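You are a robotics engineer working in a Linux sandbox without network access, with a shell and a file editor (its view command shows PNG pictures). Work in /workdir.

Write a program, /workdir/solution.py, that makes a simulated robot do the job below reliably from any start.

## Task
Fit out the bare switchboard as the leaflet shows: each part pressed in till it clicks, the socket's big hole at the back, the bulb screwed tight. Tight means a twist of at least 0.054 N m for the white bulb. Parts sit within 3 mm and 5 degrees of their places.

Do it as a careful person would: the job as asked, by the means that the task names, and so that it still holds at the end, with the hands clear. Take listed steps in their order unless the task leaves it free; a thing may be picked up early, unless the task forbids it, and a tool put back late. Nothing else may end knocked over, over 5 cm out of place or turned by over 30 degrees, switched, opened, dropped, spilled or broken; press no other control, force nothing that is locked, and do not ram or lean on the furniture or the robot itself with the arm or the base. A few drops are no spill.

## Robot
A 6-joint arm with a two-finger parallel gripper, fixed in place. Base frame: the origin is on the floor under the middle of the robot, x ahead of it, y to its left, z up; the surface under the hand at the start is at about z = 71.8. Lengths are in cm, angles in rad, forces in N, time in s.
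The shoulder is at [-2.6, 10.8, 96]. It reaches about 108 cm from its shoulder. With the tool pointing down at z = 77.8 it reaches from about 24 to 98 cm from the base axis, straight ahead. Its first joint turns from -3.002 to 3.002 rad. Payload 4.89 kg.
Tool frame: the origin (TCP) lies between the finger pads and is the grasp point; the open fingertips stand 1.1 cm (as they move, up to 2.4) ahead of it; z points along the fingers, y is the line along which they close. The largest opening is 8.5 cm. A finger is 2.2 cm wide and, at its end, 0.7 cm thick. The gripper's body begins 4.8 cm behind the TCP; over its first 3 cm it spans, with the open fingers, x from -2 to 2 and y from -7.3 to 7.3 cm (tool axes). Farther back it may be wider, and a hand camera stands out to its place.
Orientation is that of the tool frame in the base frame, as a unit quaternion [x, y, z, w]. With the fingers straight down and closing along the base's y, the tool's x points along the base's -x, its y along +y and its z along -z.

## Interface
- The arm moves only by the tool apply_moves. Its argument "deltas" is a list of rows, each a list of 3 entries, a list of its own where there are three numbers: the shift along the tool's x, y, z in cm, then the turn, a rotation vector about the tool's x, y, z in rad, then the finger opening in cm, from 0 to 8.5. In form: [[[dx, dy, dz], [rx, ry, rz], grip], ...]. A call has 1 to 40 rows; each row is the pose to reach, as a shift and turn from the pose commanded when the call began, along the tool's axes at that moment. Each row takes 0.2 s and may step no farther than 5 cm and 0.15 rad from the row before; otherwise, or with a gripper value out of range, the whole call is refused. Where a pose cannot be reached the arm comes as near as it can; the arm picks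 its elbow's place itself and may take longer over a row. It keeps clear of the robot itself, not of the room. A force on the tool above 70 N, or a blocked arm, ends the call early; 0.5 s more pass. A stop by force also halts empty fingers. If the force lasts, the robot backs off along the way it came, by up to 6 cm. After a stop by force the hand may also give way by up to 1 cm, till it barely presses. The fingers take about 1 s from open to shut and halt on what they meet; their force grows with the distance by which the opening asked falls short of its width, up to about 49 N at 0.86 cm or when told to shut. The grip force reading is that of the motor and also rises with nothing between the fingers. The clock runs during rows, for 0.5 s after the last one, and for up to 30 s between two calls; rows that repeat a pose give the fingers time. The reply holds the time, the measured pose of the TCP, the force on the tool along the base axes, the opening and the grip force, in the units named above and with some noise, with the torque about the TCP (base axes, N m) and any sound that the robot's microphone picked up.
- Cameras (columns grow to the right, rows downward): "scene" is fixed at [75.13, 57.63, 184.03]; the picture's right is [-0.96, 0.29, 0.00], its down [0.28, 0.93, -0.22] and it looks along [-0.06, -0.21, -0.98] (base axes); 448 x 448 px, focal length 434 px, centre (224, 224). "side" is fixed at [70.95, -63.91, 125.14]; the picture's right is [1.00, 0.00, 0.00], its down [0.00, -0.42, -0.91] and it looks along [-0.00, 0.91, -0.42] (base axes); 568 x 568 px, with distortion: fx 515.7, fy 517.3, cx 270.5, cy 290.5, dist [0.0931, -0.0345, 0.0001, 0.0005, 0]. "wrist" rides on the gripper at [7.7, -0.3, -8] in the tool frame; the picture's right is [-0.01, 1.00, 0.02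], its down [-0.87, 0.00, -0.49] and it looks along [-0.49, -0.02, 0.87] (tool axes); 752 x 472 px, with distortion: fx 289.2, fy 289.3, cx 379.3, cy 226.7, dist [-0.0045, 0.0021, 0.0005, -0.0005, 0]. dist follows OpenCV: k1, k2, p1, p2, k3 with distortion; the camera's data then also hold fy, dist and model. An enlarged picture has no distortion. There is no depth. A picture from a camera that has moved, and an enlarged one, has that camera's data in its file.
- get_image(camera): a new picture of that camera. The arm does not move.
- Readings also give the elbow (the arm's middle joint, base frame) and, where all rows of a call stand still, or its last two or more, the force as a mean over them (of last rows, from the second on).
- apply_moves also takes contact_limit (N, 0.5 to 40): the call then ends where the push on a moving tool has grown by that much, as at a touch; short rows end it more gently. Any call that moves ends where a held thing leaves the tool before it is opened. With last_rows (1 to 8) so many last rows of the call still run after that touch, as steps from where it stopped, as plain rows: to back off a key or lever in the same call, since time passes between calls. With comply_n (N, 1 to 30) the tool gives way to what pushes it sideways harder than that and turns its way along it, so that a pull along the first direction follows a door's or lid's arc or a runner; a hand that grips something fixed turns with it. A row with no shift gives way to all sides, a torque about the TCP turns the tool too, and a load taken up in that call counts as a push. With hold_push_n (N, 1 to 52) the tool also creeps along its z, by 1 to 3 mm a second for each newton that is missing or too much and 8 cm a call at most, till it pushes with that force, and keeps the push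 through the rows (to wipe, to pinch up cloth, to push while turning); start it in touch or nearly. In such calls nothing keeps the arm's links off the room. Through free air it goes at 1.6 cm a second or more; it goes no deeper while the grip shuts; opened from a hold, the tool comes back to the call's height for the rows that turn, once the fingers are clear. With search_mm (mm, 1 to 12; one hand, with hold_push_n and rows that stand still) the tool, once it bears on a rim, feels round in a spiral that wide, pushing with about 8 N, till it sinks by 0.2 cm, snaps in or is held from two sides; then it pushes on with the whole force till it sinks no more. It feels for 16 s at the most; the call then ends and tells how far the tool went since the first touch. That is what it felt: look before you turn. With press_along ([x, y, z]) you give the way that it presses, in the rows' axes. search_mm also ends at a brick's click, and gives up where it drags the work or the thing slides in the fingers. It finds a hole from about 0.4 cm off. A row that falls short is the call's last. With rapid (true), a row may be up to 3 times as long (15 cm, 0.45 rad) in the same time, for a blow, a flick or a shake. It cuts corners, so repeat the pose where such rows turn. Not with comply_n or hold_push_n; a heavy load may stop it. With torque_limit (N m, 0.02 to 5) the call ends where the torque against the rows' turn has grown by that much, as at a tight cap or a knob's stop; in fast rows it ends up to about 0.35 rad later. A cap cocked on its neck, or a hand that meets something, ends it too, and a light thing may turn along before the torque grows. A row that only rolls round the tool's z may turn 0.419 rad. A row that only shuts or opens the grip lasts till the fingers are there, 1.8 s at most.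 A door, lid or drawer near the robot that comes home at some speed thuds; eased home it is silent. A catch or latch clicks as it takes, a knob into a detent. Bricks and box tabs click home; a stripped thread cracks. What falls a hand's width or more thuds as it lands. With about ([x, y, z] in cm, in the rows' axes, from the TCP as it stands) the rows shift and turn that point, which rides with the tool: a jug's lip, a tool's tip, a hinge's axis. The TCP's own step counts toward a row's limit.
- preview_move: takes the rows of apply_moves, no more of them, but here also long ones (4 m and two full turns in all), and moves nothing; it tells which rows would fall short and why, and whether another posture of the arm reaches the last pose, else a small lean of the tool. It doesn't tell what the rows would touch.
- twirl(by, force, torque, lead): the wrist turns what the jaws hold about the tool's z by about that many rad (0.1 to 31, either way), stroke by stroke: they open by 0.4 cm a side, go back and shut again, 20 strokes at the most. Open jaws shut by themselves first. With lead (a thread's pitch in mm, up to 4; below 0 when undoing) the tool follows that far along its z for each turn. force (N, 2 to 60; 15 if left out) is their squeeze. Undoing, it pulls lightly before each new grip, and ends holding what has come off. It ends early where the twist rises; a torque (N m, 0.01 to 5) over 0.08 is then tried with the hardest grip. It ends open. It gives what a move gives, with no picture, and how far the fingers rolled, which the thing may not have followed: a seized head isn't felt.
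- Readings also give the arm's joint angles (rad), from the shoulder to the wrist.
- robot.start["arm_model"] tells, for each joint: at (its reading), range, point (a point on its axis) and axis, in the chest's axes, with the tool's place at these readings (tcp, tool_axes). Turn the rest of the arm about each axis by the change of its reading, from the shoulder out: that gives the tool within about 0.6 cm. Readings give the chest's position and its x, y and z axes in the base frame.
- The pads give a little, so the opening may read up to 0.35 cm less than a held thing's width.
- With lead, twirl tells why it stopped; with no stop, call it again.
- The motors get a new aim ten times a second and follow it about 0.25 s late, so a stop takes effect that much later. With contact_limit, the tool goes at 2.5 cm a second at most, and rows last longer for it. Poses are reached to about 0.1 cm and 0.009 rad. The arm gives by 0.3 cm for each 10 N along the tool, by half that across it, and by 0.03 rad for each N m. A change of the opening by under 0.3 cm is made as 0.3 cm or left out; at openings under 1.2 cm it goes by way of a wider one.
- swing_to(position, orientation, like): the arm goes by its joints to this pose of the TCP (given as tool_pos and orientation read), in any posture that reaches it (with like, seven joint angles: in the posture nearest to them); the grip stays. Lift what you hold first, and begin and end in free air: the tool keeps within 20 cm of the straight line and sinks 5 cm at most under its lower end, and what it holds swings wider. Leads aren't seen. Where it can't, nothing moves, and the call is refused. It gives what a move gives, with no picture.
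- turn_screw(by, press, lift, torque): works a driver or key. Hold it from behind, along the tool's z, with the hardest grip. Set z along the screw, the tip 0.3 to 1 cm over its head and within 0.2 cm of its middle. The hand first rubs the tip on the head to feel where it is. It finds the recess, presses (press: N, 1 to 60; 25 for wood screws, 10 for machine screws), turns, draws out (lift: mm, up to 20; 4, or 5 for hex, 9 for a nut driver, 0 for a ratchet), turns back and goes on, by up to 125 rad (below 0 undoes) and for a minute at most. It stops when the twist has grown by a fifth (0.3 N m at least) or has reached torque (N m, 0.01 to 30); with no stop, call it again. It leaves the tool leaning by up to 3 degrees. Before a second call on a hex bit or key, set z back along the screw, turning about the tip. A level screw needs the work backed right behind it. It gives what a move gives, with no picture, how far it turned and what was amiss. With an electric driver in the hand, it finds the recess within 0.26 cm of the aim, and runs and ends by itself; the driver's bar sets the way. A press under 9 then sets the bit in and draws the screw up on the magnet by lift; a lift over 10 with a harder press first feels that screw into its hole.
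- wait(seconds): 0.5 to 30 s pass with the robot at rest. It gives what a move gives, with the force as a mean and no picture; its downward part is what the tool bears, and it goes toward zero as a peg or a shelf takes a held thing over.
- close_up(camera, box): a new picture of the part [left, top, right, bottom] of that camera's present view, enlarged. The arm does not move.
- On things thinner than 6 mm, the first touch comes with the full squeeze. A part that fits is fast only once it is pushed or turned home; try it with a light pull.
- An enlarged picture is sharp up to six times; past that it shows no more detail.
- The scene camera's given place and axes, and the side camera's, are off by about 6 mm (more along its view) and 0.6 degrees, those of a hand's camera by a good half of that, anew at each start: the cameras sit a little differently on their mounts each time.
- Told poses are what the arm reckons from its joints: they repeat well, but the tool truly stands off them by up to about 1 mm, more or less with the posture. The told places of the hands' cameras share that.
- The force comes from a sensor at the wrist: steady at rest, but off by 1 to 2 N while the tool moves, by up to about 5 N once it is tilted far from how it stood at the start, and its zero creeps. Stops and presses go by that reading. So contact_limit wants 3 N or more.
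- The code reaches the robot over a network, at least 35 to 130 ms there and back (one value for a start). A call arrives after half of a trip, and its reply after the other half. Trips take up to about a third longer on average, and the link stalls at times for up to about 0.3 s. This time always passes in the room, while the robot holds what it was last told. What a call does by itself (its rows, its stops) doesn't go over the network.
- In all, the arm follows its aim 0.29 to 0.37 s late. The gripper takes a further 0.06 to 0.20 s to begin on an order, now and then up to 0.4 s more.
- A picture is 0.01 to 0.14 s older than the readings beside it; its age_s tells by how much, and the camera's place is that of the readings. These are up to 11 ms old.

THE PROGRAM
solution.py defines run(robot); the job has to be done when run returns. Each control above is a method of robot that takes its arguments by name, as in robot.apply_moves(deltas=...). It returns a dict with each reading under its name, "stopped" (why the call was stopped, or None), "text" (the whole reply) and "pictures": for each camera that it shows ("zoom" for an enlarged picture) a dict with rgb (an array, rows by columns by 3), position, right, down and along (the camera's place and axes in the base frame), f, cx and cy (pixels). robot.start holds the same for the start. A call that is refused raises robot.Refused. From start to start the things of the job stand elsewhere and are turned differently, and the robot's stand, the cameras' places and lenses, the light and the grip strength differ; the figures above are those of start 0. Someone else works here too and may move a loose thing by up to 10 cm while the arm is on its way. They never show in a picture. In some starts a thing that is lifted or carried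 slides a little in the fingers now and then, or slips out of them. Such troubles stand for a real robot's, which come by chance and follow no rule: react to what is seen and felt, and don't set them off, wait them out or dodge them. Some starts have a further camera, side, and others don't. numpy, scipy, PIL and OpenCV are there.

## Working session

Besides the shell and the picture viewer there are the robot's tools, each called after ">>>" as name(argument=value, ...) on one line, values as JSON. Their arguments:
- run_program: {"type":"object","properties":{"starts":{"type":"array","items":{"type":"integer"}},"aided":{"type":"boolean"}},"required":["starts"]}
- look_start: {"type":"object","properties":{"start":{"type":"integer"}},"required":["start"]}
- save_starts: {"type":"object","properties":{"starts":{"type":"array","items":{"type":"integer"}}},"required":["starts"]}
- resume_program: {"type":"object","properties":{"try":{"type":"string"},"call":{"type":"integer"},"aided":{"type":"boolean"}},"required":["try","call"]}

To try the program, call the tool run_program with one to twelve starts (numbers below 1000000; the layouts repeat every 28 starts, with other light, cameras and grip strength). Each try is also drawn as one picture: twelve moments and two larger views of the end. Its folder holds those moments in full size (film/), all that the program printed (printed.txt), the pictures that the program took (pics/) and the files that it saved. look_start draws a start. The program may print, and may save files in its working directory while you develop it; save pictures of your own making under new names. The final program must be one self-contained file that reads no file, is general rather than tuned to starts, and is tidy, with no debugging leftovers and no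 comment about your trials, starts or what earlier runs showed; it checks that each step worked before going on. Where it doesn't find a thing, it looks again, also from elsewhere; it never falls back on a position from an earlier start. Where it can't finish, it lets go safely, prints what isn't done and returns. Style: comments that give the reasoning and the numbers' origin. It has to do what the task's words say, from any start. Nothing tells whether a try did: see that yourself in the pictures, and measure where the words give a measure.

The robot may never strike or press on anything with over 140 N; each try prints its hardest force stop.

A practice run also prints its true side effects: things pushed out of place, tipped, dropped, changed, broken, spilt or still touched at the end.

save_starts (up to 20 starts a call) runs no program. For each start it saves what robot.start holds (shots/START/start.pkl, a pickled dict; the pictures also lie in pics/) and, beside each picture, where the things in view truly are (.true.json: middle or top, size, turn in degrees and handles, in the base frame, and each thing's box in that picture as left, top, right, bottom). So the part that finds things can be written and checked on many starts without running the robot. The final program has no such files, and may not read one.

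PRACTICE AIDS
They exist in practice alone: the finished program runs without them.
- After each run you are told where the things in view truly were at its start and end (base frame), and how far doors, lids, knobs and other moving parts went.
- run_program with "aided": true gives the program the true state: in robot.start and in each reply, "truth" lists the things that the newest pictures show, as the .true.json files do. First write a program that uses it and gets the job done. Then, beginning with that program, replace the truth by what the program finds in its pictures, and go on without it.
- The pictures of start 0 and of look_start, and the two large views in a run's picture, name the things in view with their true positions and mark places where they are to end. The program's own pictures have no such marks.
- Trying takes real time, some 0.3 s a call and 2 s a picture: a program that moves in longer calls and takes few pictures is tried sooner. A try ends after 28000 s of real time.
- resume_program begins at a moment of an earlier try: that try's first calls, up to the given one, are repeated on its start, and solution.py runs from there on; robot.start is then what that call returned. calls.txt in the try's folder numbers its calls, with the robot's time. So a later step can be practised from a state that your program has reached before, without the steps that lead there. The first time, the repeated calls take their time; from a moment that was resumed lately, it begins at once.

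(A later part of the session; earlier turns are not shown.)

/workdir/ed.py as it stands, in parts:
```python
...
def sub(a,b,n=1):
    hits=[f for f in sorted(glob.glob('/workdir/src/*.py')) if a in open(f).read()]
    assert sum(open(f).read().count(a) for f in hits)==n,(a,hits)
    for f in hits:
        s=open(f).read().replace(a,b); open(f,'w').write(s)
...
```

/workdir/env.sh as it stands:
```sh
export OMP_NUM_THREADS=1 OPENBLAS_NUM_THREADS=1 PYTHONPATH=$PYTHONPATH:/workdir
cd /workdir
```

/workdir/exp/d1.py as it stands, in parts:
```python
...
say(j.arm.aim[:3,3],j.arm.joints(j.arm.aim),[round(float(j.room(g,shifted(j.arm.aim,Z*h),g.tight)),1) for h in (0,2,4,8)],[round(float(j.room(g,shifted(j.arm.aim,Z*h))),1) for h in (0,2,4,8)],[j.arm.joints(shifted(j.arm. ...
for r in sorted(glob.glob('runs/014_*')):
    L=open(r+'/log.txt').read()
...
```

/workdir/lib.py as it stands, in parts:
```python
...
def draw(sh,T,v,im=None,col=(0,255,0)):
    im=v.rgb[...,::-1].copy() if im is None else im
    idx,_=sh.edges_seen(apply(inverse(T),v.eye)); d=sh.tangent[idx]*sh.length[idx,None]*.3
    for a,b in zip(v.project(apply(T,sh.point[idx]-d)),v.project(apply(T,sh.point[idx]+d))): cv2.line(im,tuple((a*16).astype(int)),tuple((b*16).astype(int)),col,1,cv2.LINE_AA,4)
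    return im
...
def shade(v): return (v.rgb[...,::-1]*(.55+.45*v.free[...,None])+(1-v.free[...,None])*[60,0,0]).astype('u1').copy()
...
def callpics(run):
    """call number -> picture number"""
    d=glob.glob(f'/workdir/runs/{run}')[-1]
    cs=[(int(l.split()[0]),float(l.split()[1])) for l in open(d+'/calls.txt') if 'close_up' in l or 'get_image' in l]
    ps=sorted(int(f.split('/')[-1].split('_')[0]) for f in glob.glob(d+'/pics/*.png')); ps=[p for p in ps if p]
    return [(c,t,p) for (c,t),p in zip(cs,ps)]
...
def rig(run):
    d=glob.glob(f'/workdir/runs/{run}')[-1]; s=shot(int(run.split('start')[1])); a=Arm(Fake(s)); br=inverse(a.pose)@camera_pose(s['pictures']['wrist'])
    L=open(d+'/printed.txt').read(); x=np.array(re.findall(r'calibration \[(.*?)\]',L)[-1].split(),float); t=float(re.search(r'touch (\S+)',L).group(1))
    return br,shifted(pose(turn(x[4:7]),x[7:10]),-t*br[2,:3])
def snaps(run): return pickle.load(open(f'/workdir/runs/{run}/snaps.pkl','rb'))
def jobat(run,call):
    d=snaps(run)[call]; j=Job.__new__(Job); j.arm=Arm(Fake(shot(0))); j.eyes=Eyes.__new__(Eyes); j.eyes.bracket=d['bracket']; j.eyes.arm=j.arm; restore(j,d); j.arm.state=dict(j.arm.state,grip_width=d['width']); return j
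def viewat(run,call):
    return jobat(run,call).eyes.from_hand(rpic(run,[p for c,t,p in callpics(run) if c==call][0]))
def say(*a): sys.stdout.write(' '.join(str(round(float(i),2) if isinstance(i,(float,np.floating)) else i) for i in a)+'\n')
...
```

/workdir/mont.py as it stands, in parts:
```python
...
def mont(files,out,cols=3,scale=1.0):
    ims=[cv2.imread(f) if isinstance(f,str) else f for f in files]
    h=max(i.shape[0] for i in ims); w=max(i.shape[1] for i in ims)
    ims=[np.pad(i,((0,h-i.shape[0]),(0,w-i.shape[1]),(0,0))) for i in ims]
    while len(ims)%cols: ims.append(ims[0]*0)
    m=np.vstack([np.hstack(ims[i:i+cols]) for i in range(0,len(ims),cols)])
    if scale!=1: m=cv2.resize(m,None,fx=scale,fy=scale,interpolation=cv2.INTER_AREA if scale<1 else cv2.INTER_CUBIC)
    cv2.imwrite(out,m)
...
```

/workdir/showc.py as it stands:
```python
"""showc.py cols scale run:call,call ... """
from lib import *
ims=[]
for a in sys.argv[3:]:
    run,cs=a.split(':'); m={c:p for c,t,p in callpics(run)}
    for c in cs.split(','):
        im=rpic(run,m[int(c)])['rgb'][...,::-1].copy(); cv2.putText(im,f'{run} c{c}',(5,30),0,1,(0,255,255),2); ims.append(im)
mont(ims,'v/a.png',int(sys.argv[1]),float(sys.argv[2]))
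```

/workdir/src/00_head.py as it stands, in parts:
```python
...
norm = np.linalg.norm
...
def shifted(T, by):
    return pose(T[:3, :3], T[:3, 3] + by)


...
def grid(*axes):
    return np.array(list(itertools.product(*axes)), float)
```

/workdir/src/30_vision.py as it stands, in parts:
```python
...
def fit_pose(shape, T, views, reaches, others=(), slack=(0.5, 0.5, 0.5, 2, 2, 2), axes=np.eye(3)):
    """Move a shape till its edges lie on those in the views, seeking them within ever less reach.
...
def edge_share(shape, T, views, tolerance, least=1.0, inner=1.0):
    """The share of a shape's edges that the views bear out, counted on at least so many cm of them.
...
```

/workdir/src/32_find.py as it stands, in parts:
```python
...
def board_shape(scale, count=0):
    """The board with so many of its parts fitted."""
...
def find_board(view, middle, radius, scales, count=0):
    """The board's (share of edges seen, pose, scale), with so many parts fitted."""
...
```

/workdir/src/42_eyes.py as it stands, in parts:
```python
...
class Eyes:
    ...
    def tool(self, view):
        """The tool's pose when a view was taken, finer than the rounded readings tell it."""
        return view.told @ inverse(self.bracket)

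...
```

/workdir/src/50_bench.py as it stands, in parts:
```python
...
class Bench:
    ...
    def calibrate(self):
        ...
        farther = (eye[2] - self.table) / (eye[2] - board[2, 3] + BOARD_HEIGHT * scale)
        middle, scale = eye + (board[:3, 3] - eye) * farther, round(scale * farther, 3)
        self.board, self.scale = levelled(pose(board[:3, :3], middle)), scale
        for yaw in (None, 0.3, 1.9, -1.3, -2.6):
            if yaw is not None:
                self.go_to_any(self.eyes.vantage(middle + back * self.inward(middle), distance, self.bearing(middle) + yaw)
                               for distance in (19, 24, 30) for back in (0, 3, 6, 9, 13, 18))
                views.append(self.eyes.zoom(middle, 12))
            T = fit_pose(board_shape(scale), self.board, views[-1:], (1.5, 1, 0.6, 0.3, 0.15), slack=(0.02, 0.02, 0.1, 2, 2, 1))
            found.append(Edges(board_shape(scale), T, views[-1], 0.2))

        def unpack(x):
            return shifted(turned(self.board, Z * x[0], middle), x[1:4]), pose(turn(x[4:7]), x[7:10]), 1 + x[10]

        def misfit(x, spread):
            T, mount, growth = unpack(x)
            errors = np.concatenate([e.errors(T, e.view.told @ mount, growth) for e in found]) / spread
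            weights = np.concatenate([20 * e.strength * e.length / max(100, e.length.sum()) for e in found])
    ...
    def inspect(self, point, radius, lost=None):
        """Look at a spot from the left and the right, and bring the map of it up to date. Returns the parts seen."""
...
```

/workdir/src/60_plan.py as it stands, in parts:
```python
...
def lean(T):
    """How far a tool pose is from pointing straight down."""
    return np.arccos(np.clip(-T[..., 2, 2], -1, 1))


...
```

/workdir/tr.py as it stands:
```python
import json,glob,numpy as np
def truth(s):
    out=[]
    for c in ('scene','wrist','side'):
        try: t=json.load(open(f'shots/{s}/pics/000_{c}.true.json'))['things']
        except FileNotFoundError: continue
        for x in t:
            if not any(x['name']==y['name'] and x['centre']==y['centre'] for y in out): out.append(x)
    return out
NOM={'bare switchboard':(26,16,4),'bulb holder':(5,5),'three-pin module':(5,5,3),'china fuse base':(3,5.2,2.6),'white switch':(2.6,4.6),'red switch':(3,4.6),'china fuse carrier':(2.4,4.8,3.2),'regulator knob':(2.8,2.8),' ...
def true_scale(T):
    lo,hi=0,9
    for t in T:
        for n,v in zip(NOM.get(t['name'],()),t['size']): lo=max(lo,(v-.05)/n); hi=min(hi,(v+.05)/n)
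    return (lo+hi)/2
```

```bash
cd /workdir; cat src/40_arm.py src/42_eyes.py src/45_ground.py src/60_plan.py
```

```text
# ------------------------------------------------------------------ the arm


class Arm:
    """Absolute moves on top of the robot's relative rows, and the kinematics of its elbow-up posture."""

    ROW_SHIFT, ROW_TURN = 4.5, 0.135  # a row may step 5 cm and 0.15 rad

    def __init__(self, robot):
        self.robot, self.state, self.opening = robot, robot.start, WIDE_OPEN
        self.aim, self.zero, self.clicks = self.pose, np.zeros(3), 0
        self.pops = []  # where the hand was when a part was heard to come out of its catch
        model = robot.start["arm_model"]
        point, axis = np.array(model["point"]), np.array(model["axis"])
        self.base = point[0] + robot.start["chest position"]
        self.limits = np.array(model["range"]) + [0.06, -0.06]
        self.limits[1, 0] = -0.2  # leaning back any farther, the upper arm can meet the mast on the stand
        self.limits[2] = 0  # the readings list a joint that this arm lacks
        self.upper, self.fore = (norm(np.cross(point[i + 1] - point[i], axis[1])) for i in (2, 3))
        self.aside = (point[5] - point[0]) @ axis[1]
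        self.wrist = abs((point[6] - point[5]) @ axis[5])
        self.hand = (model["tcp"] - point[5]) @ axis[6]

    @property
    def pose(self):
        return pose(Rotation.from_quat(self.state["orientation"]).as_matrix(), self.state["tool_pos"])

    @property
    def width(self):
        return self.state["grip_width"]

    @property
    def force(self):
        return np.array(self.state.get("mean force", self.state["contact_force"])) - self.zero

    def tare(self):
        """The force's zero creeps, and changes with the tool's tilt; call this at rest in free air."""
        self.zero = self.zero + self.force

    def joints(self, T, strict=True, least_bend=0.3):
        """The joint angles for a tool pose; None if it is out of reach, unless the nearest ones are asked for.
        An elbow bent by less than 0.3 rad gains under 1 cm of reach, and follows poorly."""
        wrist = T[:3, 3] - self.hand * T[:3, 2] - self.base
        pan = heading(wrist) - np.arcsin(min(1, self.aside / norm(wrist[:2])))
        out, side = np.array([np.cos(pan), np.sin(pan), 0]), np.array([-np.sin(pan), np.cos(pan), 0])
        link = unit(np.cross(T[:3, 2], side))
        far, up = (wrist - self.wrist * link) @ out, (wrist - self.wrist * link)[2]
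        bend = np.arccos(np.clip((far ** 2 + up ** 2 - self.upper ** 2 - self.fore ** 2) / (2 * self.upper * self.fore), -1, 1))
        lift = np.arctan2(far, up) - np.arctan2(self.fore * np.sin(bend), self.upper + self.fore * np.cos(bend))
        q = np.array([pan, lift, 0, bend, lift + bend + np.arctan2(link[2], link @ out),
                      np.arccos(np.clip(T[:3, 2] @ side, -1, 1)), np.arctan2(link @ T[:3, 1], -link @ T[:3, 0])])
        within = (q >= self.limits[:, 0]).all() and (q <= self.limits[:, 1]).all()
        # With the hand near the wrist's own axis, small turns of the tool need large ones of the joints.
        return q if not strict or (within and bend > least_bend and np.sin(q[5]) > 0.45) else None

    def orientation(self, q):
        out, side = np.array([np.cos(q[0]), np.sin(q[0]), 0]), np.array([-np.sin(q[0]), np.cos(q[0]), 0])
        rise = q[4] - q[1] - q[3]
        link = np.cos(rise) * out + np.sin(rise) * Z
        z = np.cross(side, link) * np.sin(q[5]) + side * np.cos(q[5])
        return np.column_stack([-link, np.cross(link, z), z]) @ turn(Z * q[6])

    def links(self, T):
        """Points along the axes of the wrist and the forearm, which are all within 6 cm of their axes."""
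        q = self.joints(T, strict=False)
        out, side = np.array([np.cos(q[0]), np.sin(q[0]), 0]), np.array([-np.sin(q[0]), np.cos(q[0]), 0])
        third = T[:3, 3] - self.hand * T[:3, 2]
        second = third - self.wrist * unit(np.cross(T[:3, 2], side))
        first = second - self.aside * side
        elbow = self.base + self.upper * (np.sin(q[1]) * out + np.cos(q[1]) * Z)
        return np.vstack([np.linspace(a, b, n) for a, b, n in ((third, second, 3), (second, first, 4), (first, elbow, 8))])

    def line(self, A, B, step=ROW_SHIFT):
        """Rows from A to B: the TCP goes straight, and the tool turns the way that its joints allow."""
        qa, qb = self.joints(A, strict=False), self.joints(B, strict=False)
        turns = [self.orientation(q) for q in np.linspace(qa, qb, 9)]
        angle = 8 * max(norm(turn_vector(a.T @ b)) for a, b in zip(turns, turns[1:]))
        n = int(max(norm(B[:3, 3] - A[:3, 3]) / step, angle / self.ROW_TURN)) + 1
        return [pose(self.orientation(qa + (qb - qa) * t), A[:3, 3] + (B - A)[:3, 3] * t) for t in np.arange(1, n) / n] + [B]

    def call(self, name, **arguments):
        self.state = getattr(self.robot, name)(**arguments)
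        if "out of reach" in self.state["text"] and not self.state["stopped"]:
            self.state["stopped"] = "out of reach"
        self.aim = self.pose
        sounds = " ".join(line for line in self.state["text"].splitlines() if line.startswith("heard"))
        if "snap" in sounds or "click" in sounds:
            self.clicks += 1
            self.pops = [place for place in self.pops if norm((place - self.aim[:3, 3])[:2]) > 3.5]
        if "pop" in sounds:
            self.pops.append(self.aim[:3, 3])
        if sounds: note("   ", sounds, self.state["time"])  # DEV
        return self.state

    def follow(self, poses, **options):
        """Go through the poses. Returns why the robot stopped, or None."""
        for i in range(0, len(poses), 22):  # 22 rows turn by less than pi, so their rotation vectors stay smooth
            start, goal = self.aim, poses[i:i + 22][-1]
            steps = [inverse(start) @ T for T in poses[i:i + 22]]
            rows = [[T[:3, 3].round(4).tolist(), turn_vector(T).round(5).tolist(), self.opening] for T in steps]
            if self.call("apply_moves", deltas=rows, **options)["stopped"] or "hold_push_n" in options:
                break
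            # Rows count from the pose last commanded, which is not told. Unloaded, the tool stays within a
            # millimetre of it, so the measured pose slowly corrects the one reckoned here.
            off = np.r_[turn_vector(self.pose @ inverse(goal)), (self.pose - goal)[:3, 3]]
            share = 0 if norm(self.force) > 4 else 1 if norm(off[3:]) > 0.25 or norm(off[:3]) > 0.025 else 0.2
            self.aim = shifted(turned(goal, share * off[:3], goal[:3, 3]), share * off[3:])
        return self.state["stopped"]

    def move(self, T, step=ROW_SHIFT, **options):
        return self.follow(self.line(self.aim, T, step), **options)

    def stay(self, rows=2, **options):
        return self.follow([self.aim] * rows, **options)

    def jaws(self, opening):
        self.opening = float(np.clip(opening, 0, WIDE_OPEN))
        self.stay()

    def rise(self, height, step=2.0):
        """Go straight up; at full stretch, come a little nearer to the robot on the way."""
        inward = unit((self.base - self.aim[:3, 3]) * [1, 1, 0])
        goals = [shifted(self.aim, height * Z + back * inward) for back in (0, 0.3, 0.6, 1.2, 2.5)]
        return self.move(next((T for T in goals if self.joints(T, least_bend=0.15) is not None), goals[-1]), step)

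    def push(self, force, relieve=False, **options):
        """Press straight down, whichever way the tool leans. Under that load the arm also bends sideways and
        jams the part; to relieve that, the tool gives way by the 0.15 mm that each newton across it stands for."""
        if tilt(self.aim) < np.pi - 0.05:
            options["press_along"] = (-self.aim[2, :3]).round(4).tolist()
        return self.follow([shifted(self.aim, relieve * self.force * [0.015, 0.015, 0])] * 5, hold_push_n=force, **options)

    def ease(self):
        """Take the load off after a push: the arm is wound up by 1 cm for each 20 N."""
        for _ in range(5):
            if abs(self.force[2]) < 2.5:
                break
            self.follow([shifted(self.aim, Z * self.force[2] / 24)] * 3)
        self.aim = self.pose


# ------------------------------------------------------------------ the cameras


class Eyes:
    """Takes pictures as Views. mount is how the hand camera truly sits, against its told place;
    cast is the tint of its enlarged pictures."""

    def __init__(self, robot, arm):
        self.robot, self.arm, self.mount, self.cast = robot, arm, np.eye(4), 1.0
        self.lens = robot.get_image(camera="wrist")["pictures"]["wrist"]
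        self.bracket = inverse(arm.pose) @ camera_pose(self.lens)
        # The clear field lies between the picture's top edge and the fingertips; angles are from the tool's z.
        place, along = self.bracket[:3, 3], self.bracket[:3, 2]
        top = np.arctan2(-along[0], along[2]) - np.arctan(self.lens["cy"] / self.lens["f"])
        tips = np.arctan2(place[0] - PAD_WIDTH / 2, tip_reach(WIDE_OPEN) - place[2])
        self.field_middle, self.field_half = (tips + top) / 2, (tips - top) / 2

    def scene(self):
        return View(self.robot.get_image(camera="scene")["pictures"]["scene"])

    def wide(self):
        return self.from_hand(self.robot.get_image(camera="wrist")["pictures"]["wrist"])

    def zoom(self, point, radius):
        """An enlarged picture that shows radius above and below the point, and 1.6 times that to the sides."""
        lens, local = self.lens, apply(inverse(self.arm.pose @ self.bracket @ self.mount), point)
        size, depth = np.array(lens["rgb"].shape[1::-1]), max(local[2], 3)
        half = size * np.clip(radius * lens["f"] / depth / size[1], 1 / 12, 1 / 2)
        middle = np.clip([lens["cx"], lens["cy"]] + lens["f"] * local[:2] / depth, half, size - half)
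        corners = [int(edge) for edge in (*(middle - half), *(middle + half))]
        return self.from_hand(self.robot.close_up(camera="wrist", box=corners)["pictures"]["zoom"])

    def from_hand(self, picture):
        view = View(picture, self.mount, self.cast)
        for low, high in hand_boxes(np.clip(self.arm.width, 0, WIDE_OPEN))[:12]:
            view.cover(apply(self.tool(view), grid(*zip(low - 0.08, high + 0.08))))
        return view

    def tool(self, view):
        """The tool's pose when a view was taken, finer than the rounded readings tell it."""
        return view.told @ inverse(self.bracket)

    def vantage(self, point, distance, yaw, lean=0.0, side=0.0):
        """The tool pose that has a point in the clear field, side rad off its middle, with the tool leaning out."""
        R = turn(Z * yaw) @ DOWN @ turn(-Y * lean)
        sight = unit(np.array([-np.tan(self.field_middle), np.tan(side), 1]))
        return pose(R, point - R @ (sight * distance + self.bracket[:3, 3]))


# ------------------------------------------------------------------ what is in the way


class Ground:
    """The height of everything on the table, as a map. What is clear of it can also be reached from above."""

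    CELL, HALF = 0.15, 480

    def __init__(self, middle, solids, known):
        """solids are the corners of convex things; known are points round the part of the counter that was seen."""
        self.origin = middle[:2] - self.HALF * self.CELL
        outside = np.ones((2 * self.HALF,) * 2, np.uint8)
        cv2.fillConvexPoly(outside, cv2.convexHull(self.cells(known, clip=False).astype(np.int32)), 0)
        # Behind the work stand jars and a stove, which are not mapped: the ground there is taken to rise steeply.
        beyond = cv2.distanceTransform(outside, cv2.DIST_L2, 3) * self.CELL
        self.exact = (middle[2] + np.clip(2.5 * (beyond - 3), 0, 12.5)).astype(np.float32)
        for corners in solids:
            self.add(corners)
        self.tight = cv2.dilate(self.exact, np.ones((3, 3)))  # grown sideways by 1.5 mm
        self.wide = cv2.dilate(self.exact, cv2.getStructuringElement(cv2.MORPH_ELLIPSE, (11, 11)))  # by 7.5 mm
        self.roomy = cv2.dilate(self.wide, np.ones((19, 19)))  # by over 2 cm, as fast moves cut corners

    def cells(self, points, clip=True):
        cells = np.rint((points[..., :2] - self.origin) / self.CELL).astype(int)
        return np.clip(cells, 0, 2 * self.HALF - 1) if clip else cells

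    def add(self, corners):
        planes = np.unique(ConvexHull(corners).equations.round(5), axis=0)
        (x0, y0), (x1, y1) = self.cells(corners).min(0), self.cells(corners).max(0) + 1
        flat = np.dstack(np.meshgrid(np.arange(x0, x1), np.arange(y0, y1))) * self.CELL + self.origin
        up = planes[:, 2] >= 0
        bound = -(flat @ planes[:, :2].T + planes[:, 3]) / np.where(up, np.maximum(planes[:, 2], 1e-7), planes[:, 2])
        top, bottom = bound[..., up].min(2), bound[..., ~up].max(2)
        window = self.exact[y0:y1, x0:x1]
        window[...] = np.where(top >= bottom, np.maximum(window, top), window)

    def level(self, points):
        return points[..., 2] - self.gaps(points, self.exact)

    def gaps(self, points, heights):
        cells = self.cells(points)
        return points[..., 2] - heights[cells[..., 1], cells[..., 0]]

    def hand_gap(self, T, opening):
        """How far the hand could sink before it comes too near to something; the fingers may come nearer."""
        fingers, rest = hand_points(round(opening, 1))
        return min(self.gaps(apply(T, fingers), self.tight).min() - 0.1, self.gaps(apply(T, rest), self.wide).min() - 0.35)

    def arm_gap(self, links):
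        skin = links[:, None] + 6 * unit(grid((-1, 0, 1), (-1, 0, 1), (-1, 0)))
        return self.gaps(skin, self.wide).min()


# ------------------------------------------------------------------ choosing grasps


Grasp = collections.namedtuple("Grasp", "pose width cost")  # the tool's pose in the part's frame
Target = collections.namedtuple("Target", "pose cost slack")  # a pose for the part; how far short of it will do
Plan = collections.namedtuple("Plan", "cost frame grasp opening target")  # frame: the part's pose that the grasp is for


@functools.lru_cache(None)
def grasps(name, scale):
    """All ways to grip a part: each pair of faces, pitched about the closing axis, at many places on the pads.
    A grasp costs less the more of the faces it covers, and the farther the part may slide without leaving the pads."""
    kind, shape, found = KINDS[name], part_shape(name, scale), []
    for rank, (axis, width, middle, size) in enumerate(kind["grips"]):
        width, y = width * scale, Y if axis is None else axis
        up = X if y is Z else Z
        square = np.column_stack([np.cross(up, y), y, -up])
        face = grid(np.linspace(-0.5, 0.5, 21), [0], np.linspace(-0.5, 0.5, 21)) * [size[0], 0, size[1]] * scale
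        hand = np.vstack(hand_points(round(width + 0.2, 1)))
        hand = hand[norm(hand, axis=1) < 8]
        for pitch, aside, depth in grid(np.radians(range(-180, 180, 6)), (0, 0.4, -0.4, 0.7, -0.7), (-0.3, 0, 0.2, 0.3, 0.4, 0.6, 0.8, 1.1)):
            pads = face @ turn(Y * pitch) + [aside, 0, -depth]  # the faces, from the middle of the fingertips
            inside = np.minimum(PAD_WIDTH / 2 - abs(pads[:, 0]), -pads[:, 2])
            if inside.max() < 0.45:
                continue
            held = face[inside > 0]
            cost = (1 - min(1, norm(np.ptp(held, axis=0) * [0.4, 0, 1]) / 1.4) + 0.6 * abs(held[:, 0].mean())
                    + 3 * (PAD_WIDTH / 2 - inside.max()) + 0.3 * abs(aside) + 0.15 * rank)
            for flip in (0,) if axis is None else (0, np.pi):
                T = pose(square @ turn(Z * flip) @ turn(Y * pitch), middle * scale) @ pose(place=(-aside, 0, depth - tip_reach(width)))
                if shape.distance(apply(T, hand)).min() > 0.03:
                    found.append(Grasp(T, width, cost))
    return found


@functools.lru_cache(None)
def flanks(name):
    """The part's axes that point up when it lies still on a side: the middle of its bulk is then over a face."""
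    shape = part_shape(name, 1.0)
    hulls = [ConvexHull(corners) for corners in shape.solids]
    middle = np.average([(hull.min_bound + hull.max_bound) / 2 for hull in hulls], 0, [hull.volume for hull in hulls])
    planes = np.unique(ConvexHull(shape.corners).equations.round(4), axis=0)
    depths = -planes @ np.r_[middle, 1]
    ups = []
    for i in np.argsort(depths):
        down = planes[i, :3]
        feet = middle + depths[i] * down + np.outer((-0.06, 0.06), unit(Z - down[2] * down))
        if abs(down[2]) < 0.6 and (feet @ planes[:, :3].T + planes[:, 3]).max() < 0.002:
            ways = [-down] if KINDS[name]["folds"] else [side * norm(down[:2]) * X - down[2] * Z for side in (1, -1)]
            ups += [way for way in ways if all(way @ up < 0.8 for up in ups)]
    return ups


def frames(part):
    """The part's pose; for a round part, that turned about its axis in steps from where its y is level."""
    if part.kind["folds"]:
        return [part.pose]
    z = part.pose[:3, 2]
    y = unit(np.cross(z, Z if abs(z[2]) < 0.99 else X))
    R = np.column_stack([np.cross(y, z), y, z])
    return [pose(R @ turn(Z * spin), part.pose[:3, 3]) for spin in np.radians(range(0, 360, 15))]


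def lean(T):
    """How far a tool pose is from pointing straight down."""
    return np.arccos(np.clip(-T[..., 2, 2], -1, 1))


class Planner:
    """Weighs grasps and targets against the arm's reach and the things in the way."""

    MOST_LEAN = 1.4

    def __init__(self, arm, ground, margin=0.0):
        self.arm, self.ground, self.margin = arm, ground, margin

    def strain(self, T):
        """The cost of a posture; infinite unless the arm can also come down to it from 4 cm above."""
        q = self.arm.joints(T)
        if q is None or self.arm.joints(shifted(T, 4 * Z), least_bend=0.2) is None or self.ground.arm_gap(self.arm.links(T)) < 0:
            return np.inf
        return 0.08 * q[6] ** 2 + 8 * max(0, abs(q[6]) - 2.75) + 2 * max(0, 0.5 - q[3])

    def pick(self, T, width):
        """(cost, opening) for gripping with the tool at T: the wider the fingers can open, the better."""
        if self.ground.hand_gap(T, width) >= self.margin:
            for cost, more in ((0, 1.6), (0.25, 1.0), (1.0, 0.5)):
                if all(self.ground.hand_gap(T, width + share * more) >= self.margin for share in (1, 0.5)):
                    return cost + self.strain(T), width + max(0.4, 0.75 * more)
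        return np.inf, None

    def place(self, hold, width, targets, lean_cost, worst=np.inf):
        """The (cost, target) that suits best for a part gripped with the tool at hold in its frame."""
        best = worst, None
        tools = np.reshape([target.pose for target in targets], (-1, 4, 4)) @ hold
        least = np.where(lean(tools) < self.MOST_LEAN, [target.cost for target in targets] + lean_cost * lean(tools), np.inf)
        for i in np.argsort(least):
            if least[i] >= best[0]:
                break
            short = -min(self.ground.hand_gap(tools[i], width + more) for more in (0, 0.7))
            if short <= targets[i].slack:
                cost = least[i] + self.strain(tools[i]) + (0.5 + 0.5 * short if short > 0 else 0)
                best = min(best, (cost, targets[i]), key=lambda item: item[0])
        return best if best[1] else (np.inf, None)

    def plans(self, part, poses, targets, lean_cost, worst, within=0.0):
        """For each of these poses of the part, the best Plan to bring it to one of the targets; but only those
        within so much of the cheapest. The likeliest grasps are weighed first, so that most need not be."""
        if not (poses and targets):
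            return []
        options, best, placings = grasps(part.name, part.scale), {}, {}
        fingers = np.array([grasp.pose[:3, 2] for grasp in options])
        leans = np.arccos(np.clip(-np.array(poses)[:, 2, :3] @ fingers.T, -1, 1))
        first = np.where(leans < self.MOST_LEAN, [grasp.cost for grasp in options] + leans * (0.5 + leans), np.inf)
        leans = np.arccos(np.clip(-fingers @ np.array([target.pose[2, :3] for target in targets]).T, -1, 1))
        then = np.where(leans < self.MOST_LEAN, [target.cost for target in targets] + lean_cost * leans, np.inf).min(1)
        pairs = np.argwhere(first + then < worst)
        for k, i in pairs[np.argsort((first + then)[tuple(pairs.T)])]:
            grasp, bound = options[i], min(worst, best[k].cost if k in best else worst) - first[k, i] - 0.05
            if then[i] < bound:
                cost, opening = self.pick(poses[k] @ grasp.pose, grasp.width)
                if cost + then[i] < bound and i not in placings:
                    then[i], placings[i] = self.place(grasp.pose, grasp.width, targets, lean_cost, worst - first[k, i])
                if cost + then[i] < bound:
                    best[k] = Plan(first[k, i] + cost + then[i], poses[k], grasp, opening, placings[i])
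                    worst = min(worst, best[k].cost + within)
        return sorted((plan for plan in best.values() if plan.cost <= worst), key=lambda plan: plan.cost)

    def plan(self, part, targets, lean_cost, worst=12.0):
        """The best Plan to bring a part from where it is to one of the targets, or None."""
        return next(iter(self.plans(part, frames(part), targets, lean_cost, worst)), None)
```

```bash
cd /workdir; . ./env.sh; cat runs/015_start77/log.txt; cat > exp/c77.py <<'EOF'
from lib import *
run='015_start77'
calls=[7,9,11,14,16]
vs=[viewat(run,c) for c in calls]
j=jobat(run,16)
say(j.board[:3,3],j.scale,j.table)
ims=[]
for v in vs:
    T=fit_pose(board_shape(j.scale), j.board, [v], (1.5, 1, 0.6, 0.3, 0.15), slack=(0.02, 0.02, 0.1, 2, 2, 1))
    say((T-j.board)[:3,3],edge_share(board_shape(j.scale),T,[v],0.1), np.degrees(lean(j.eyes.tool(v))))
    ims.append(draw(board_shape(j.scale),T,v,draw(board_shape(j.scale),j.board,v,shade(v),(0,0,255))))
    for sh in grid((-1.2,0,1.2),(-1.2,0,1.2),[0]):
        T=fit_pose(board_shape(j.scale), shifted(j.board,sh), [v], (1, 0.6, 0.3, 0.15), slack=(0.02, 0.02, 0.1, 2, 2, 1))
        say('    ',sh,(T-j.board)[:3,3],edge_share(board_shape(j.scale),T,[v],0.1))
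cv2.imwrite('v/a.png',mont(ims,2)) if False else None
import inspect; say(inspect.signature(mont))
pickle.dump(ims,open('/tmp/ims.pkl','wb'))
EOF
python exp/c77.py 2>&1 || PYTHONPATH=. python exp/c77.py; cat mont.py
```

```text
5 leaflet 0.68 [106.03   2.34  71.6 ] -1.01 1.0
7 board 0.97 [89.75 36.01 77.13] 1.06
16 calibration [ 0.   -0.29 -0.98 -0.22  0.   -0.   -0.01 -0.65 -0.71  0.55 -0.02] [0.99 0.89 0.38 1.   0.41]
18 board 0.98 [89.73 36.02 77.08] 1.06
27 calibration [-0.   -0.26 -0.96 -0.3   0.   -0.01  0.   -0.6  -0.74  0.62 -0.02] [1.   0.89 1.   1.   0.39]
29 board 0.98 [89.74 36.02 77.1 ] 1.06
38 calibration [-0.   -0.29 -0.96 -0.23  0.   -0.01  0.   -0.58 -0.71  0.54 -0.02] [1.   0.88 0.35 1.   0.42]
40 board 0.98 [89.73 36.02 77.07] 1.06
49 calibration [ 0.   -0.26 -0.95 -0.36  0.   -0.   -0.01 -0.64 -0.76  0.69 -0.02] [1.   0.85 1.   1.   0.41]
49 !! Giving up: the switchboard was not found.
50 !! Not fitted: bulb holder, socket, fuse base, pilot lamp, white switch, white switch, regulator, red switch, fuse carrier, knob, adaptor, bulb.
50 end 11.67
[90.2  36.25 76.16] 1.09 71.8
[ 0.   -0.   -0.01] 0.98 14.54
     [-1.2 -1.2  0. ] [-1.3  -0.95 -0.02] 0.35
     [-1.2  0.   0. ] [-0.22 -0.16  0.1 ] 0.67
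     [-1.2  1.2  0. ] [-1.43  1.94  0.05] 0.49
     [ 0.  -1.2  0. ] [-0.33 -0.42  0.72] 0.57
     [0. 0. 0.] [ 0.   -0.   -0.01] 0.98
     [0.  1.2 0. ] [ 0.   -0.   -0.01] 0.98
     [ 1.2 -1.2  0. ] [ 1.63 -1.39 -1.1 ] 0.33
     [1.2 0.  0. ] [ 0.66  0.42 -0.41] 0.49
     [1.2 1.2 0. ] [ 1.21  0.87 -0.01] 0.31
[-0.18 -0.07  0.2 ] 0.9 0.14
     [-1.2 -1.2  0. ] [-1.19 -0.8   0.19] 0.38
     [-1.2  0.   0. ] [-0.18 -0.07  0.2 ] 0.9
     [-1.2  1.2  0. ] [-1.11  1.3  -0.02] 0.45
     [ 0.  -1.2  0. ] [-0.18 -0.07  0.2 ] 0.9
     [0. 0. 0.] [-0.18 -0.07  0.2 ] 0.9
     [0.  1.2 0. ] [-0.18 -0.07  0.2 ] 0.9
     [ 1.2 -1.2  0. ] [ 1.2  -1.92 -0.17] 0.42
     [1.2 0.  0. ] [-0.17 -0.07  0.19] 0.9
     [1.2 1.2 0. ] [1.48 1.13 0.17] 0.36
[0.51 0.18 0.19] 0.38 0.12
     [-1.2 -1.2  0. ] [-1.14 -1.02  0.21] 0.99
     [-1.2  0.   0. ] [-1.14 -1.02  0.21] 0.99
     [-1.2  1.2  0. ] [-1.01  1.66 -0.41] 0.15
     [ 0.  -1.2  0. ] [-1.14 -1.02  0.21] 0.99
     [0. 0. 0.] [0.51 0.17 0.18] 0.37
     [0.  1.2 0. ] [0.58 0.15 0.44] 0.32
     [ 1.2 -1.2  0. ] [ 1.59 -1.38  0.09] 0.15
     [1.2 0.  0. ] [0.65 0.17 0.5 ] 0.35
     [1.2 1.2 0. ] [1.32 0.72 0.36] 0.3
[ 0.67 -1.    0.23] 0.99 0.23
     [-1.2 -1.2  0. ] [-0.99 -2.21  0.23] 0.38
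     [-1.2  0.   0. ] [-0.76  0.96  0.23] 0.41
     [-1.2  1.2  0. ] [-1.01  1.29  0.22] 0.43
     [ 0.  -1.2  0. ] [ 0.67 -1.    0.23] 0.99
     [0. 0. 0.] [ 0.19 -0.35  0.23] 0.5
     [0.  1.2 0. ] [-1.01  1.29  0.22] 0.43
     [ 1.2 -1.2  0. ] [ 0.67 -1.    0.23] 0.99
     [1.2 0.  0. ] [ 0.67 -1.    0.23] 0.99
     [1.2 1.2 0. ] [ 1.12  1.81 -0.1 ] 0.15
[-1.04 -0.57  0.22] 0.43 0.07
     [-1.2 -1.2  0. ] [-0.88 -0.75  0.37] 0.44
     [-1.2  0.   0. ] [-1.51  0.1   0.19] 0.4
     [-1.2  1.2  0. ] [-1.72  0.46 -0.05] 0.29
     [ 0.  -1.2  0. ] [-0.09 -1.87  0.21] 0.99
     [0. 0. 0.] [0.28 0.26 0.34] 0.12
     [0.  1.2 0. ] [-0.1   1.52  0.16] 0.2
     [ 1.2 -1.2  0. ] [ 1.57 -0.67  0.2 ] 0.41
     [1.2 0.  0. ] [ 1.86 -0.33  0.69] 0.31
     [1.2 1.2 0. ] [ 0.82  1.25 -0.31] 0.21
(files, out, cols=3, scale=1.0)
import sys,cv2,numpy as np
def mont(files,out,cols=3,scale=1.0):
    ims=[cv2.imread(f) if isinstance(f,str) else f for f in files]
    h=max(i.shape[0] for i in ims); w=max(i.shape[1] for i in ims)
    ims=[np.pad(i,((0,h-i.shape[0]),(0,w-i.shape[1]),(0,0))) for i in ims]
    while len(ims)%cols: ims.append(ims[0]*0)
    m=np.vstack([np.hstack(ims[i:i+cols]) for i in range(0,len(ims),cols)])
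    if scale!=1: m=cv2.resize(m,None,fx=scale,fy=scale,interpolation=cv2.INTER_AREA if scale<1 else cv2.INTER_CUBIC)
    cv2.imwrite(out,m)
if __name__=='__main__':
    mont(sys.argv[4:],sys.argv[1],int(sys.argv[2]),float(sys.argv[3]))
```

```bash
cd /workdir; . ./env.sh; cat > exp/c77.py <<'EOF'
from lib import *
import os
for d in sorted(glob.glob('runs/015_*')+glob.glob('runs/014_*')):
    run=os.path.basename(d)
    L=[l for l in open(d+'/log.txt') if 'calibration' in l]
    end=int(L[0].split()[0]); calls=[c for c,t,p in callpics(run) if c<=end][-5:]
    vs=[viewat(run,c) for c in calls]; j=jobat(run,end); out=[]; t=time.time()
    for v in vs:
        sh,T,_=find_board(v,j.board[:3,3],4,[j.scale])
        T=fit_pose(board_shape(j.scale), T, [v], (0.3, 0.15), slack=(0.02, 0.02, 0.1, 2, 2, 1))
        out.append((norm((T-j.board)[:3,3]),edge_share(board_shape(j.scale),T,[v],0.1)))
    say(run,len(L),np.array(out).T.ravel(),time.time()-t, re.findall(r'\[(.*?)\]',L[-1])[0].split()[7:10])
EOF
python exp/c77.py 2>&1
```

```text
014_start0 1 [0.02 0.25 0.35 0.38 0.45 0.87 0.98 0.98 0.97 0.98] 1.71 ['-0.11', '0.', '-0.11']
014_start10 1 [0.04 0.69 0.98 0.92 1.12 0.97 0.99 0.99 0.99 1.  ] 1.72 ['-0.07', '-0.57', '0.27']
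014_start11 2 [0.   0.25 0.67 0.57 0.81 0.94 0.99 0.99 0.99 0.99] 1.68 ['-0.43', '-0.04', '0.17']
014_start12 1 [0.01 0.19 0.55 0.46 0.66 0.88 0.99 0.99 0.99 0.99] 1.64 ['0.09', '-0.15', '0.15']
014_start2 2 [0.01 0.55 0.63 0.6  0.66 0.98 1.   1.   0.99 1.  ] 1.61 ['-0.03', '-0.06', '0.02']
014_start23 1 [0.   0.35 0.61 0.58 0.76 0.97 0.96 0.99 0.99 0.99] 1.65 ['0.06', '-0.34', '-0.13']
014_start26 1 [0.01 0.15 0.36 0.28 0.41 0.97 0.99 1.   0.99 1.  ] 1.64 ['-0.04', '-0.05', '-0.28']
014_start5 1 [0.   0.35 0.82 0.84 1.09 0.97 0.99 0.98 0.98 0.99] 1.71 ['-0.52', '-0.62', '0.41']
014_start6 1 [0.02 0.19 0.76 0.53 0.88 0.9  0.99 0.99 0.98 0.99] 1.86 ['-0.23', '-0.16', '-0.3']
014_start7 1 [0.01 0.53 1.09 0.61 1.06 0.96 0.99 0.99 0.98 0.99] 1.87 ['-0.65', '-0.24', '0.15']
014_start8 1 [0.02 0.26 0.71 0.68 0.95 0.95 0.99 0.99 0.99 0.99] 1.64 ['-0.24', '0.03', '0.42']
014_start9 1 [0.   0.09 0.81 0.66 1.04 0.95 0.97 0.98 0.97 0.97] 1.8 ['-0.55', '-0.05', '-0.04']
015_start62 1 [0.02 0.88 1.34 1.1  1.42 0.97 0.99 0.99 0.98 0.99] 1.82 ['-0.35', '0.', '0.65']
015_start63 1 [0.01 0.16 0.97 0.86 1.21 0.96 0.99 0.99 0.97 0.99] 1.75 ['-0.54', '-0.2', '-0.18']
015_start70 1 [0.02 0.5  1.16 0.72 1.22 0.95 0.98 0.98 0.97 0.98] 1.81 ['-0.52', '-0.27', '0.14']
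015_start71 1 [0.01 0.08 0.4  0.31 0.47 0.99 0.99 0.99 0.99 0.99] 1.61 ['0.21', '0.01', '-0.21']
015_start72 1 [0.02 0.18 0.38 0.36 0.48 0.9  1.   1.   1.   1.  ] 1.64 ['-0.11', '-0.02', '0.07']
015_start73 1 [0.02 0.15 0.24 0.21 0.26 0.95 0.99 0.99 0.99 0.99] 1.62 ['-0.07', '-0.15', '0.36']
015_start74 2 [0.02 0.27 0.93 0.84 1.19 0.95 0.99 0.98 0.97 0.98] 1.74 ['-0.38', '-0.32', '0.3']
015_start76 1 [0.01 0.42 1.09 1.03 1.42 0.95 1.   0.99 0.99 1.  ] 1.65 ['0.02', '-0.67', '-0.33']
015_start77 4 [0.01 0.28 1.55 1.23 1.89 0.98 0.9  0.99 0.99 0.99] 1.86 ['-0.64', '-0.76', '0.69']
015_start78 1 [0.03 0.33 0.61 0.48 0.67 0.95 0.99 0.99 0.99 0.99] 1.66 ['0.05', '-0.28', '0.06']
015_start81 1 [0.02 0.54 0.67 0.84 0.93 0.94 0.99 0.98 0.99 0.99] 1.72 ['-0.39', '-0.04', '-0.07']
015_start83 1 [0.01 0.47 0.48 0.46 0.48 0.9  0.99 0.99 0.98 0.98] 1.74 ['-0.08', '-0.14', '0.43']
```

```bash
cd /workdir; . ./env.sh; cat ed.py; python - <<'EOF'
from ed import *
sub('''            T = fit_pose(board_shape(scale), self.board, views[-1:], (1.5, 1, 0.6, 0.3, 0.15), slack=(0.02, 0.02, 0.1, 2, 2, 1))
''','''            _, T, _ = find_board(views[-1], middle, 4, [scale])  # half a turn of the wrist doubles the mount's error
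            T = fit_pose(board_shape(scale), T, views[-1:], (0.3, 0.15), slack=(0.02, 0.02, 0.1, 2, 2, 1))
''')
EOF
cat > exp/lift.py <<'EOF'
from lib import *
import os
rows=[]
for d in sorted(glob.glob('runs/015_*')+glob.glob('runs/014_*')):
    run=os.path.basename(d); S=snaps(run)
    for l in open(d+'/log.txt'):
        if '    grip' in l:
            c=int(l.split()[0])
            if c+2 not in S or not S[c+1]['held']: continue
            F=lambda k: np.array(S[k]['reply'].get('mean force',S[k]['reply'].get('contact_force')))
            z=F(c-2)
            rows.append((run,c,S[c+1]['held'][0],F(c-1)-z,F(c)-z,F(c+1)-z,F(c+2)-z))
a=np.array([r[3:] for r in rows])
for k,n in enumerate(('down','grip','rise1','rise2')): say(n,np.percentile(a[:,k,2],[0,1,5,25,50,75,95,99,100]))
for r in sorted(rows,key=lambda r:r[5][2])[:10]: say(*r)
say()
for r in sorted(rows,key=lambda r:r[6][2])[:6]: say(*r)
EOF
python exp/lift.py; grep -n -A14 '^39[0-9] ==' runs/015_start62/log.txt | head -40; sed -n 388,408p runs/015_start62/calls.txt | cut -c1-150
```

```text
import glob
def sub(a,b,n=1):
    hits=[f for f in sorted(glob.glob('/workdir/src/*.py')) if a in open(f).read()]
    assert sum(open(f).read().count(a) for f in hits)==n,(a,hits)
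    for f in hits:
        s=open(f).read().replace(a,b); open(f,'w').write(s)
def block(a,z,b):
    """replace from a up to (not including) z"""
    f,=[f for f in glob.glob('/workdir/src/*.py') if a in open(f).read()]; s=open(f).read(); assert s.count(a)==1; i=s.index(a); k=s.index(z,i+1) if z else len(s)
    open(f,'w').write(s[:i]+b+s[k:])
down [-1.48 -0.81 -0.52 -0.07  0.21  0.47  0.81  1.34  1.5 ]
grip [-1.18 -0.61 -0.28  0.11  0.37  0.66  1.75  3.05  4.53]
rise1 [-4.5  -1.68 -1.47 -1.01 -0.74 -0.46 -0.05  0.32  3.15]
rise2 [-5.4  -1.71 -1.46 -1.04 -0.73 -0.44  0.05  0.31  1.37]
015_start62 402 fuse carrier [ 0.21 -0.35  0.1 ] [0.3  0.07 0.06] [ 1.11  0.65 -4.5 ] [ 0.11 -0.15 -5.4 ]
014_start12 319 red switch [ 0.55  0.48 -0.77] [0.59 0.08 0.09] [-0.15  0.08 -2.47] [ 0.05  0.08 -0.57]
015_start72 467 fuse carrier [ 0.34  0.28 -1.48] [ 0.36  0.15 -1.18] [-0.06 -0.62 -1.78] [-0.66  0.48 -1.08]
015_start72 142 socket [ 0.27 -1.26  0.01] [-0.11 -1.37  1.38] [-0.23 -1.26 -1.69] [-0.43 -0.66 -1.59]
014_start8 299 regulator [-0.83 -0.21 -0.77] [-0.92 -0.34 -0.78] [-0.33 -0.11 -1.67] [-0.33  0.39 -2.17]
015_start83 425 adaptor [-0.17 -0.73 -0.15] [-0.08 -0.65  0.11] [ 0.03 -0.53 -1.65] [ 0.23 -0.73 -1.45]
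014_start11 110 socket [ 0.24 -0.07  0.19] [ 0.25  0.18 -0.04] [ 0.54  0.23 -1.61] [ 0.44 -0.07 -1.31]
015_start63 394 fuse carrier [ 0.25 -0.25  0.21] [ 0.31 -0.12  0.34] [ 0.45 -0.85 -1.59] [ 0.55  0.05 -1.39]
015_start83 114 fuse base [ 0.14 -0.38  0.11] [ 0.05 -0.47  0.29] [ 0.74  0.02 -1.59] [-0.06  0.12 -0.99]
014_start26 100 socket [0.46 0.31 0.62] [ 0.29  0.19 -0.05] [ 0.26  0.21 -1.58] [-0.04  0.11 -1.58]

015_start62 402 fuse carrier [ 0.21 -0.35  0.1 ] [0.3  0.07 0.06] [ 1.11  0.65 -4.5 ] [ 0.11 -0.15 -5.4 ]
014_start8 299 regulator [-0.83 -0.21 -0.77] [-0.92 -0.34 -0.78] [-0.33 -0.11 -1.67] [-0.33  0.39 -2.17]
014_start12 276 regulator [-0.56  0.61 -0.63] [-0.57  0.54 -0.37] [-0.16  0.41 -1.23] [-0.26  0.01 -2.13]
014_start7 86 socket [ 1.42 -0.36 -0.62] [ 0.5   0.01 -0.64] [ 1.12  0.84 -1.32] [ 0.42  0.54 -1.72]
015_start83 83 socket [-0.09 -0.54 -0.47] [-0.04 -0.33 -0.18] [-0.39 -0.74 -1.27] [ 0.51 -0.84 -1.67]
014_start7 503 adaptor [ 0.13  1.18 -0.55] [ 0.02  0.7  -0.21] [ 0.13  0.28 -0.75] [-0.07  0.08 -1.65]
165:393 == fuse carrier 678.2 77.02
166-397     seen [('adaptor', 0.96, 0), ('fuse carrier', 0.75, 0)] 11
167-397     plan True 1.01 [0. 0.] 4.34 5.54
168-399     last look 0.91 [ 0.03 -0.02 -0.  ]
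169-402     grip 4.34 4.32 56.8 [ 0.46  0.67 -0.14]
170-405     held 0.82 0.82 [ 0.03 -0.    0.01] [-0.   0.   0.1]
171-406     heard: thud, thud, thud, thud 706.0
172-407     held 0.63 0.63 [0.06 0.   0.02] [-0.  -0.   0.1]
173-408     board 0.27 [-0.02 -0.11  0.  ]
174-408 !! Trying again: the switchboard is no longer where it was.
175-412     board 0.68 [ 0.02 -0.05  0.  ]
176-413     held 0.73 0.73 [0.02 0.   0.01] [-0.  -0.   0.2]
177-415     held 0.67 0.67 [-0.01  0.   -0.01] [-0.   0.   0.1]
178-416     board 0.57 [-0.05 -0.02  0.  ]
179-419     touch 1.31 [0.05 0.02] 0.1
388 671.5 s apply_moves
389 672.8 s apply_moves
390 676.1 s apply_moves
391 676.3 s close_up
392 678.2 s apply_moves
393 678.3 s close_up
394 681.5 s apply_moves
395 681.7 s close_up
396 683.6 s apply_moves
397 683.8 s close_up
398 689.7 s apply_moves
399 689.8 s close_up
400 691.2 s apply_moves
401 693.9 s apply_moves
402 695.7 s apply_moves
403 698.3 s apply_moves
404 699.8 s apply_moves
405 699.9 s close_up
406 706.0 s apply_moves
407 706.2 s close_up
408 706.3 s close_up
```

```bash
cd /workdir; . ./env.sh; python -c "
from lib import *
say([c for c,t,p in callpics('015_start62') if 385<c<410 or c<45])"; python showc.py 2 1 015_start62:395,397,399
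```

```text
[1, 2, 4, 6, 8, 10, 13, 15, 24, 26, 28, 30, 32, 34, 36, 38, 40, 42, 44, 391, 393, 395, 397, 399, 405, 407, 408]
```

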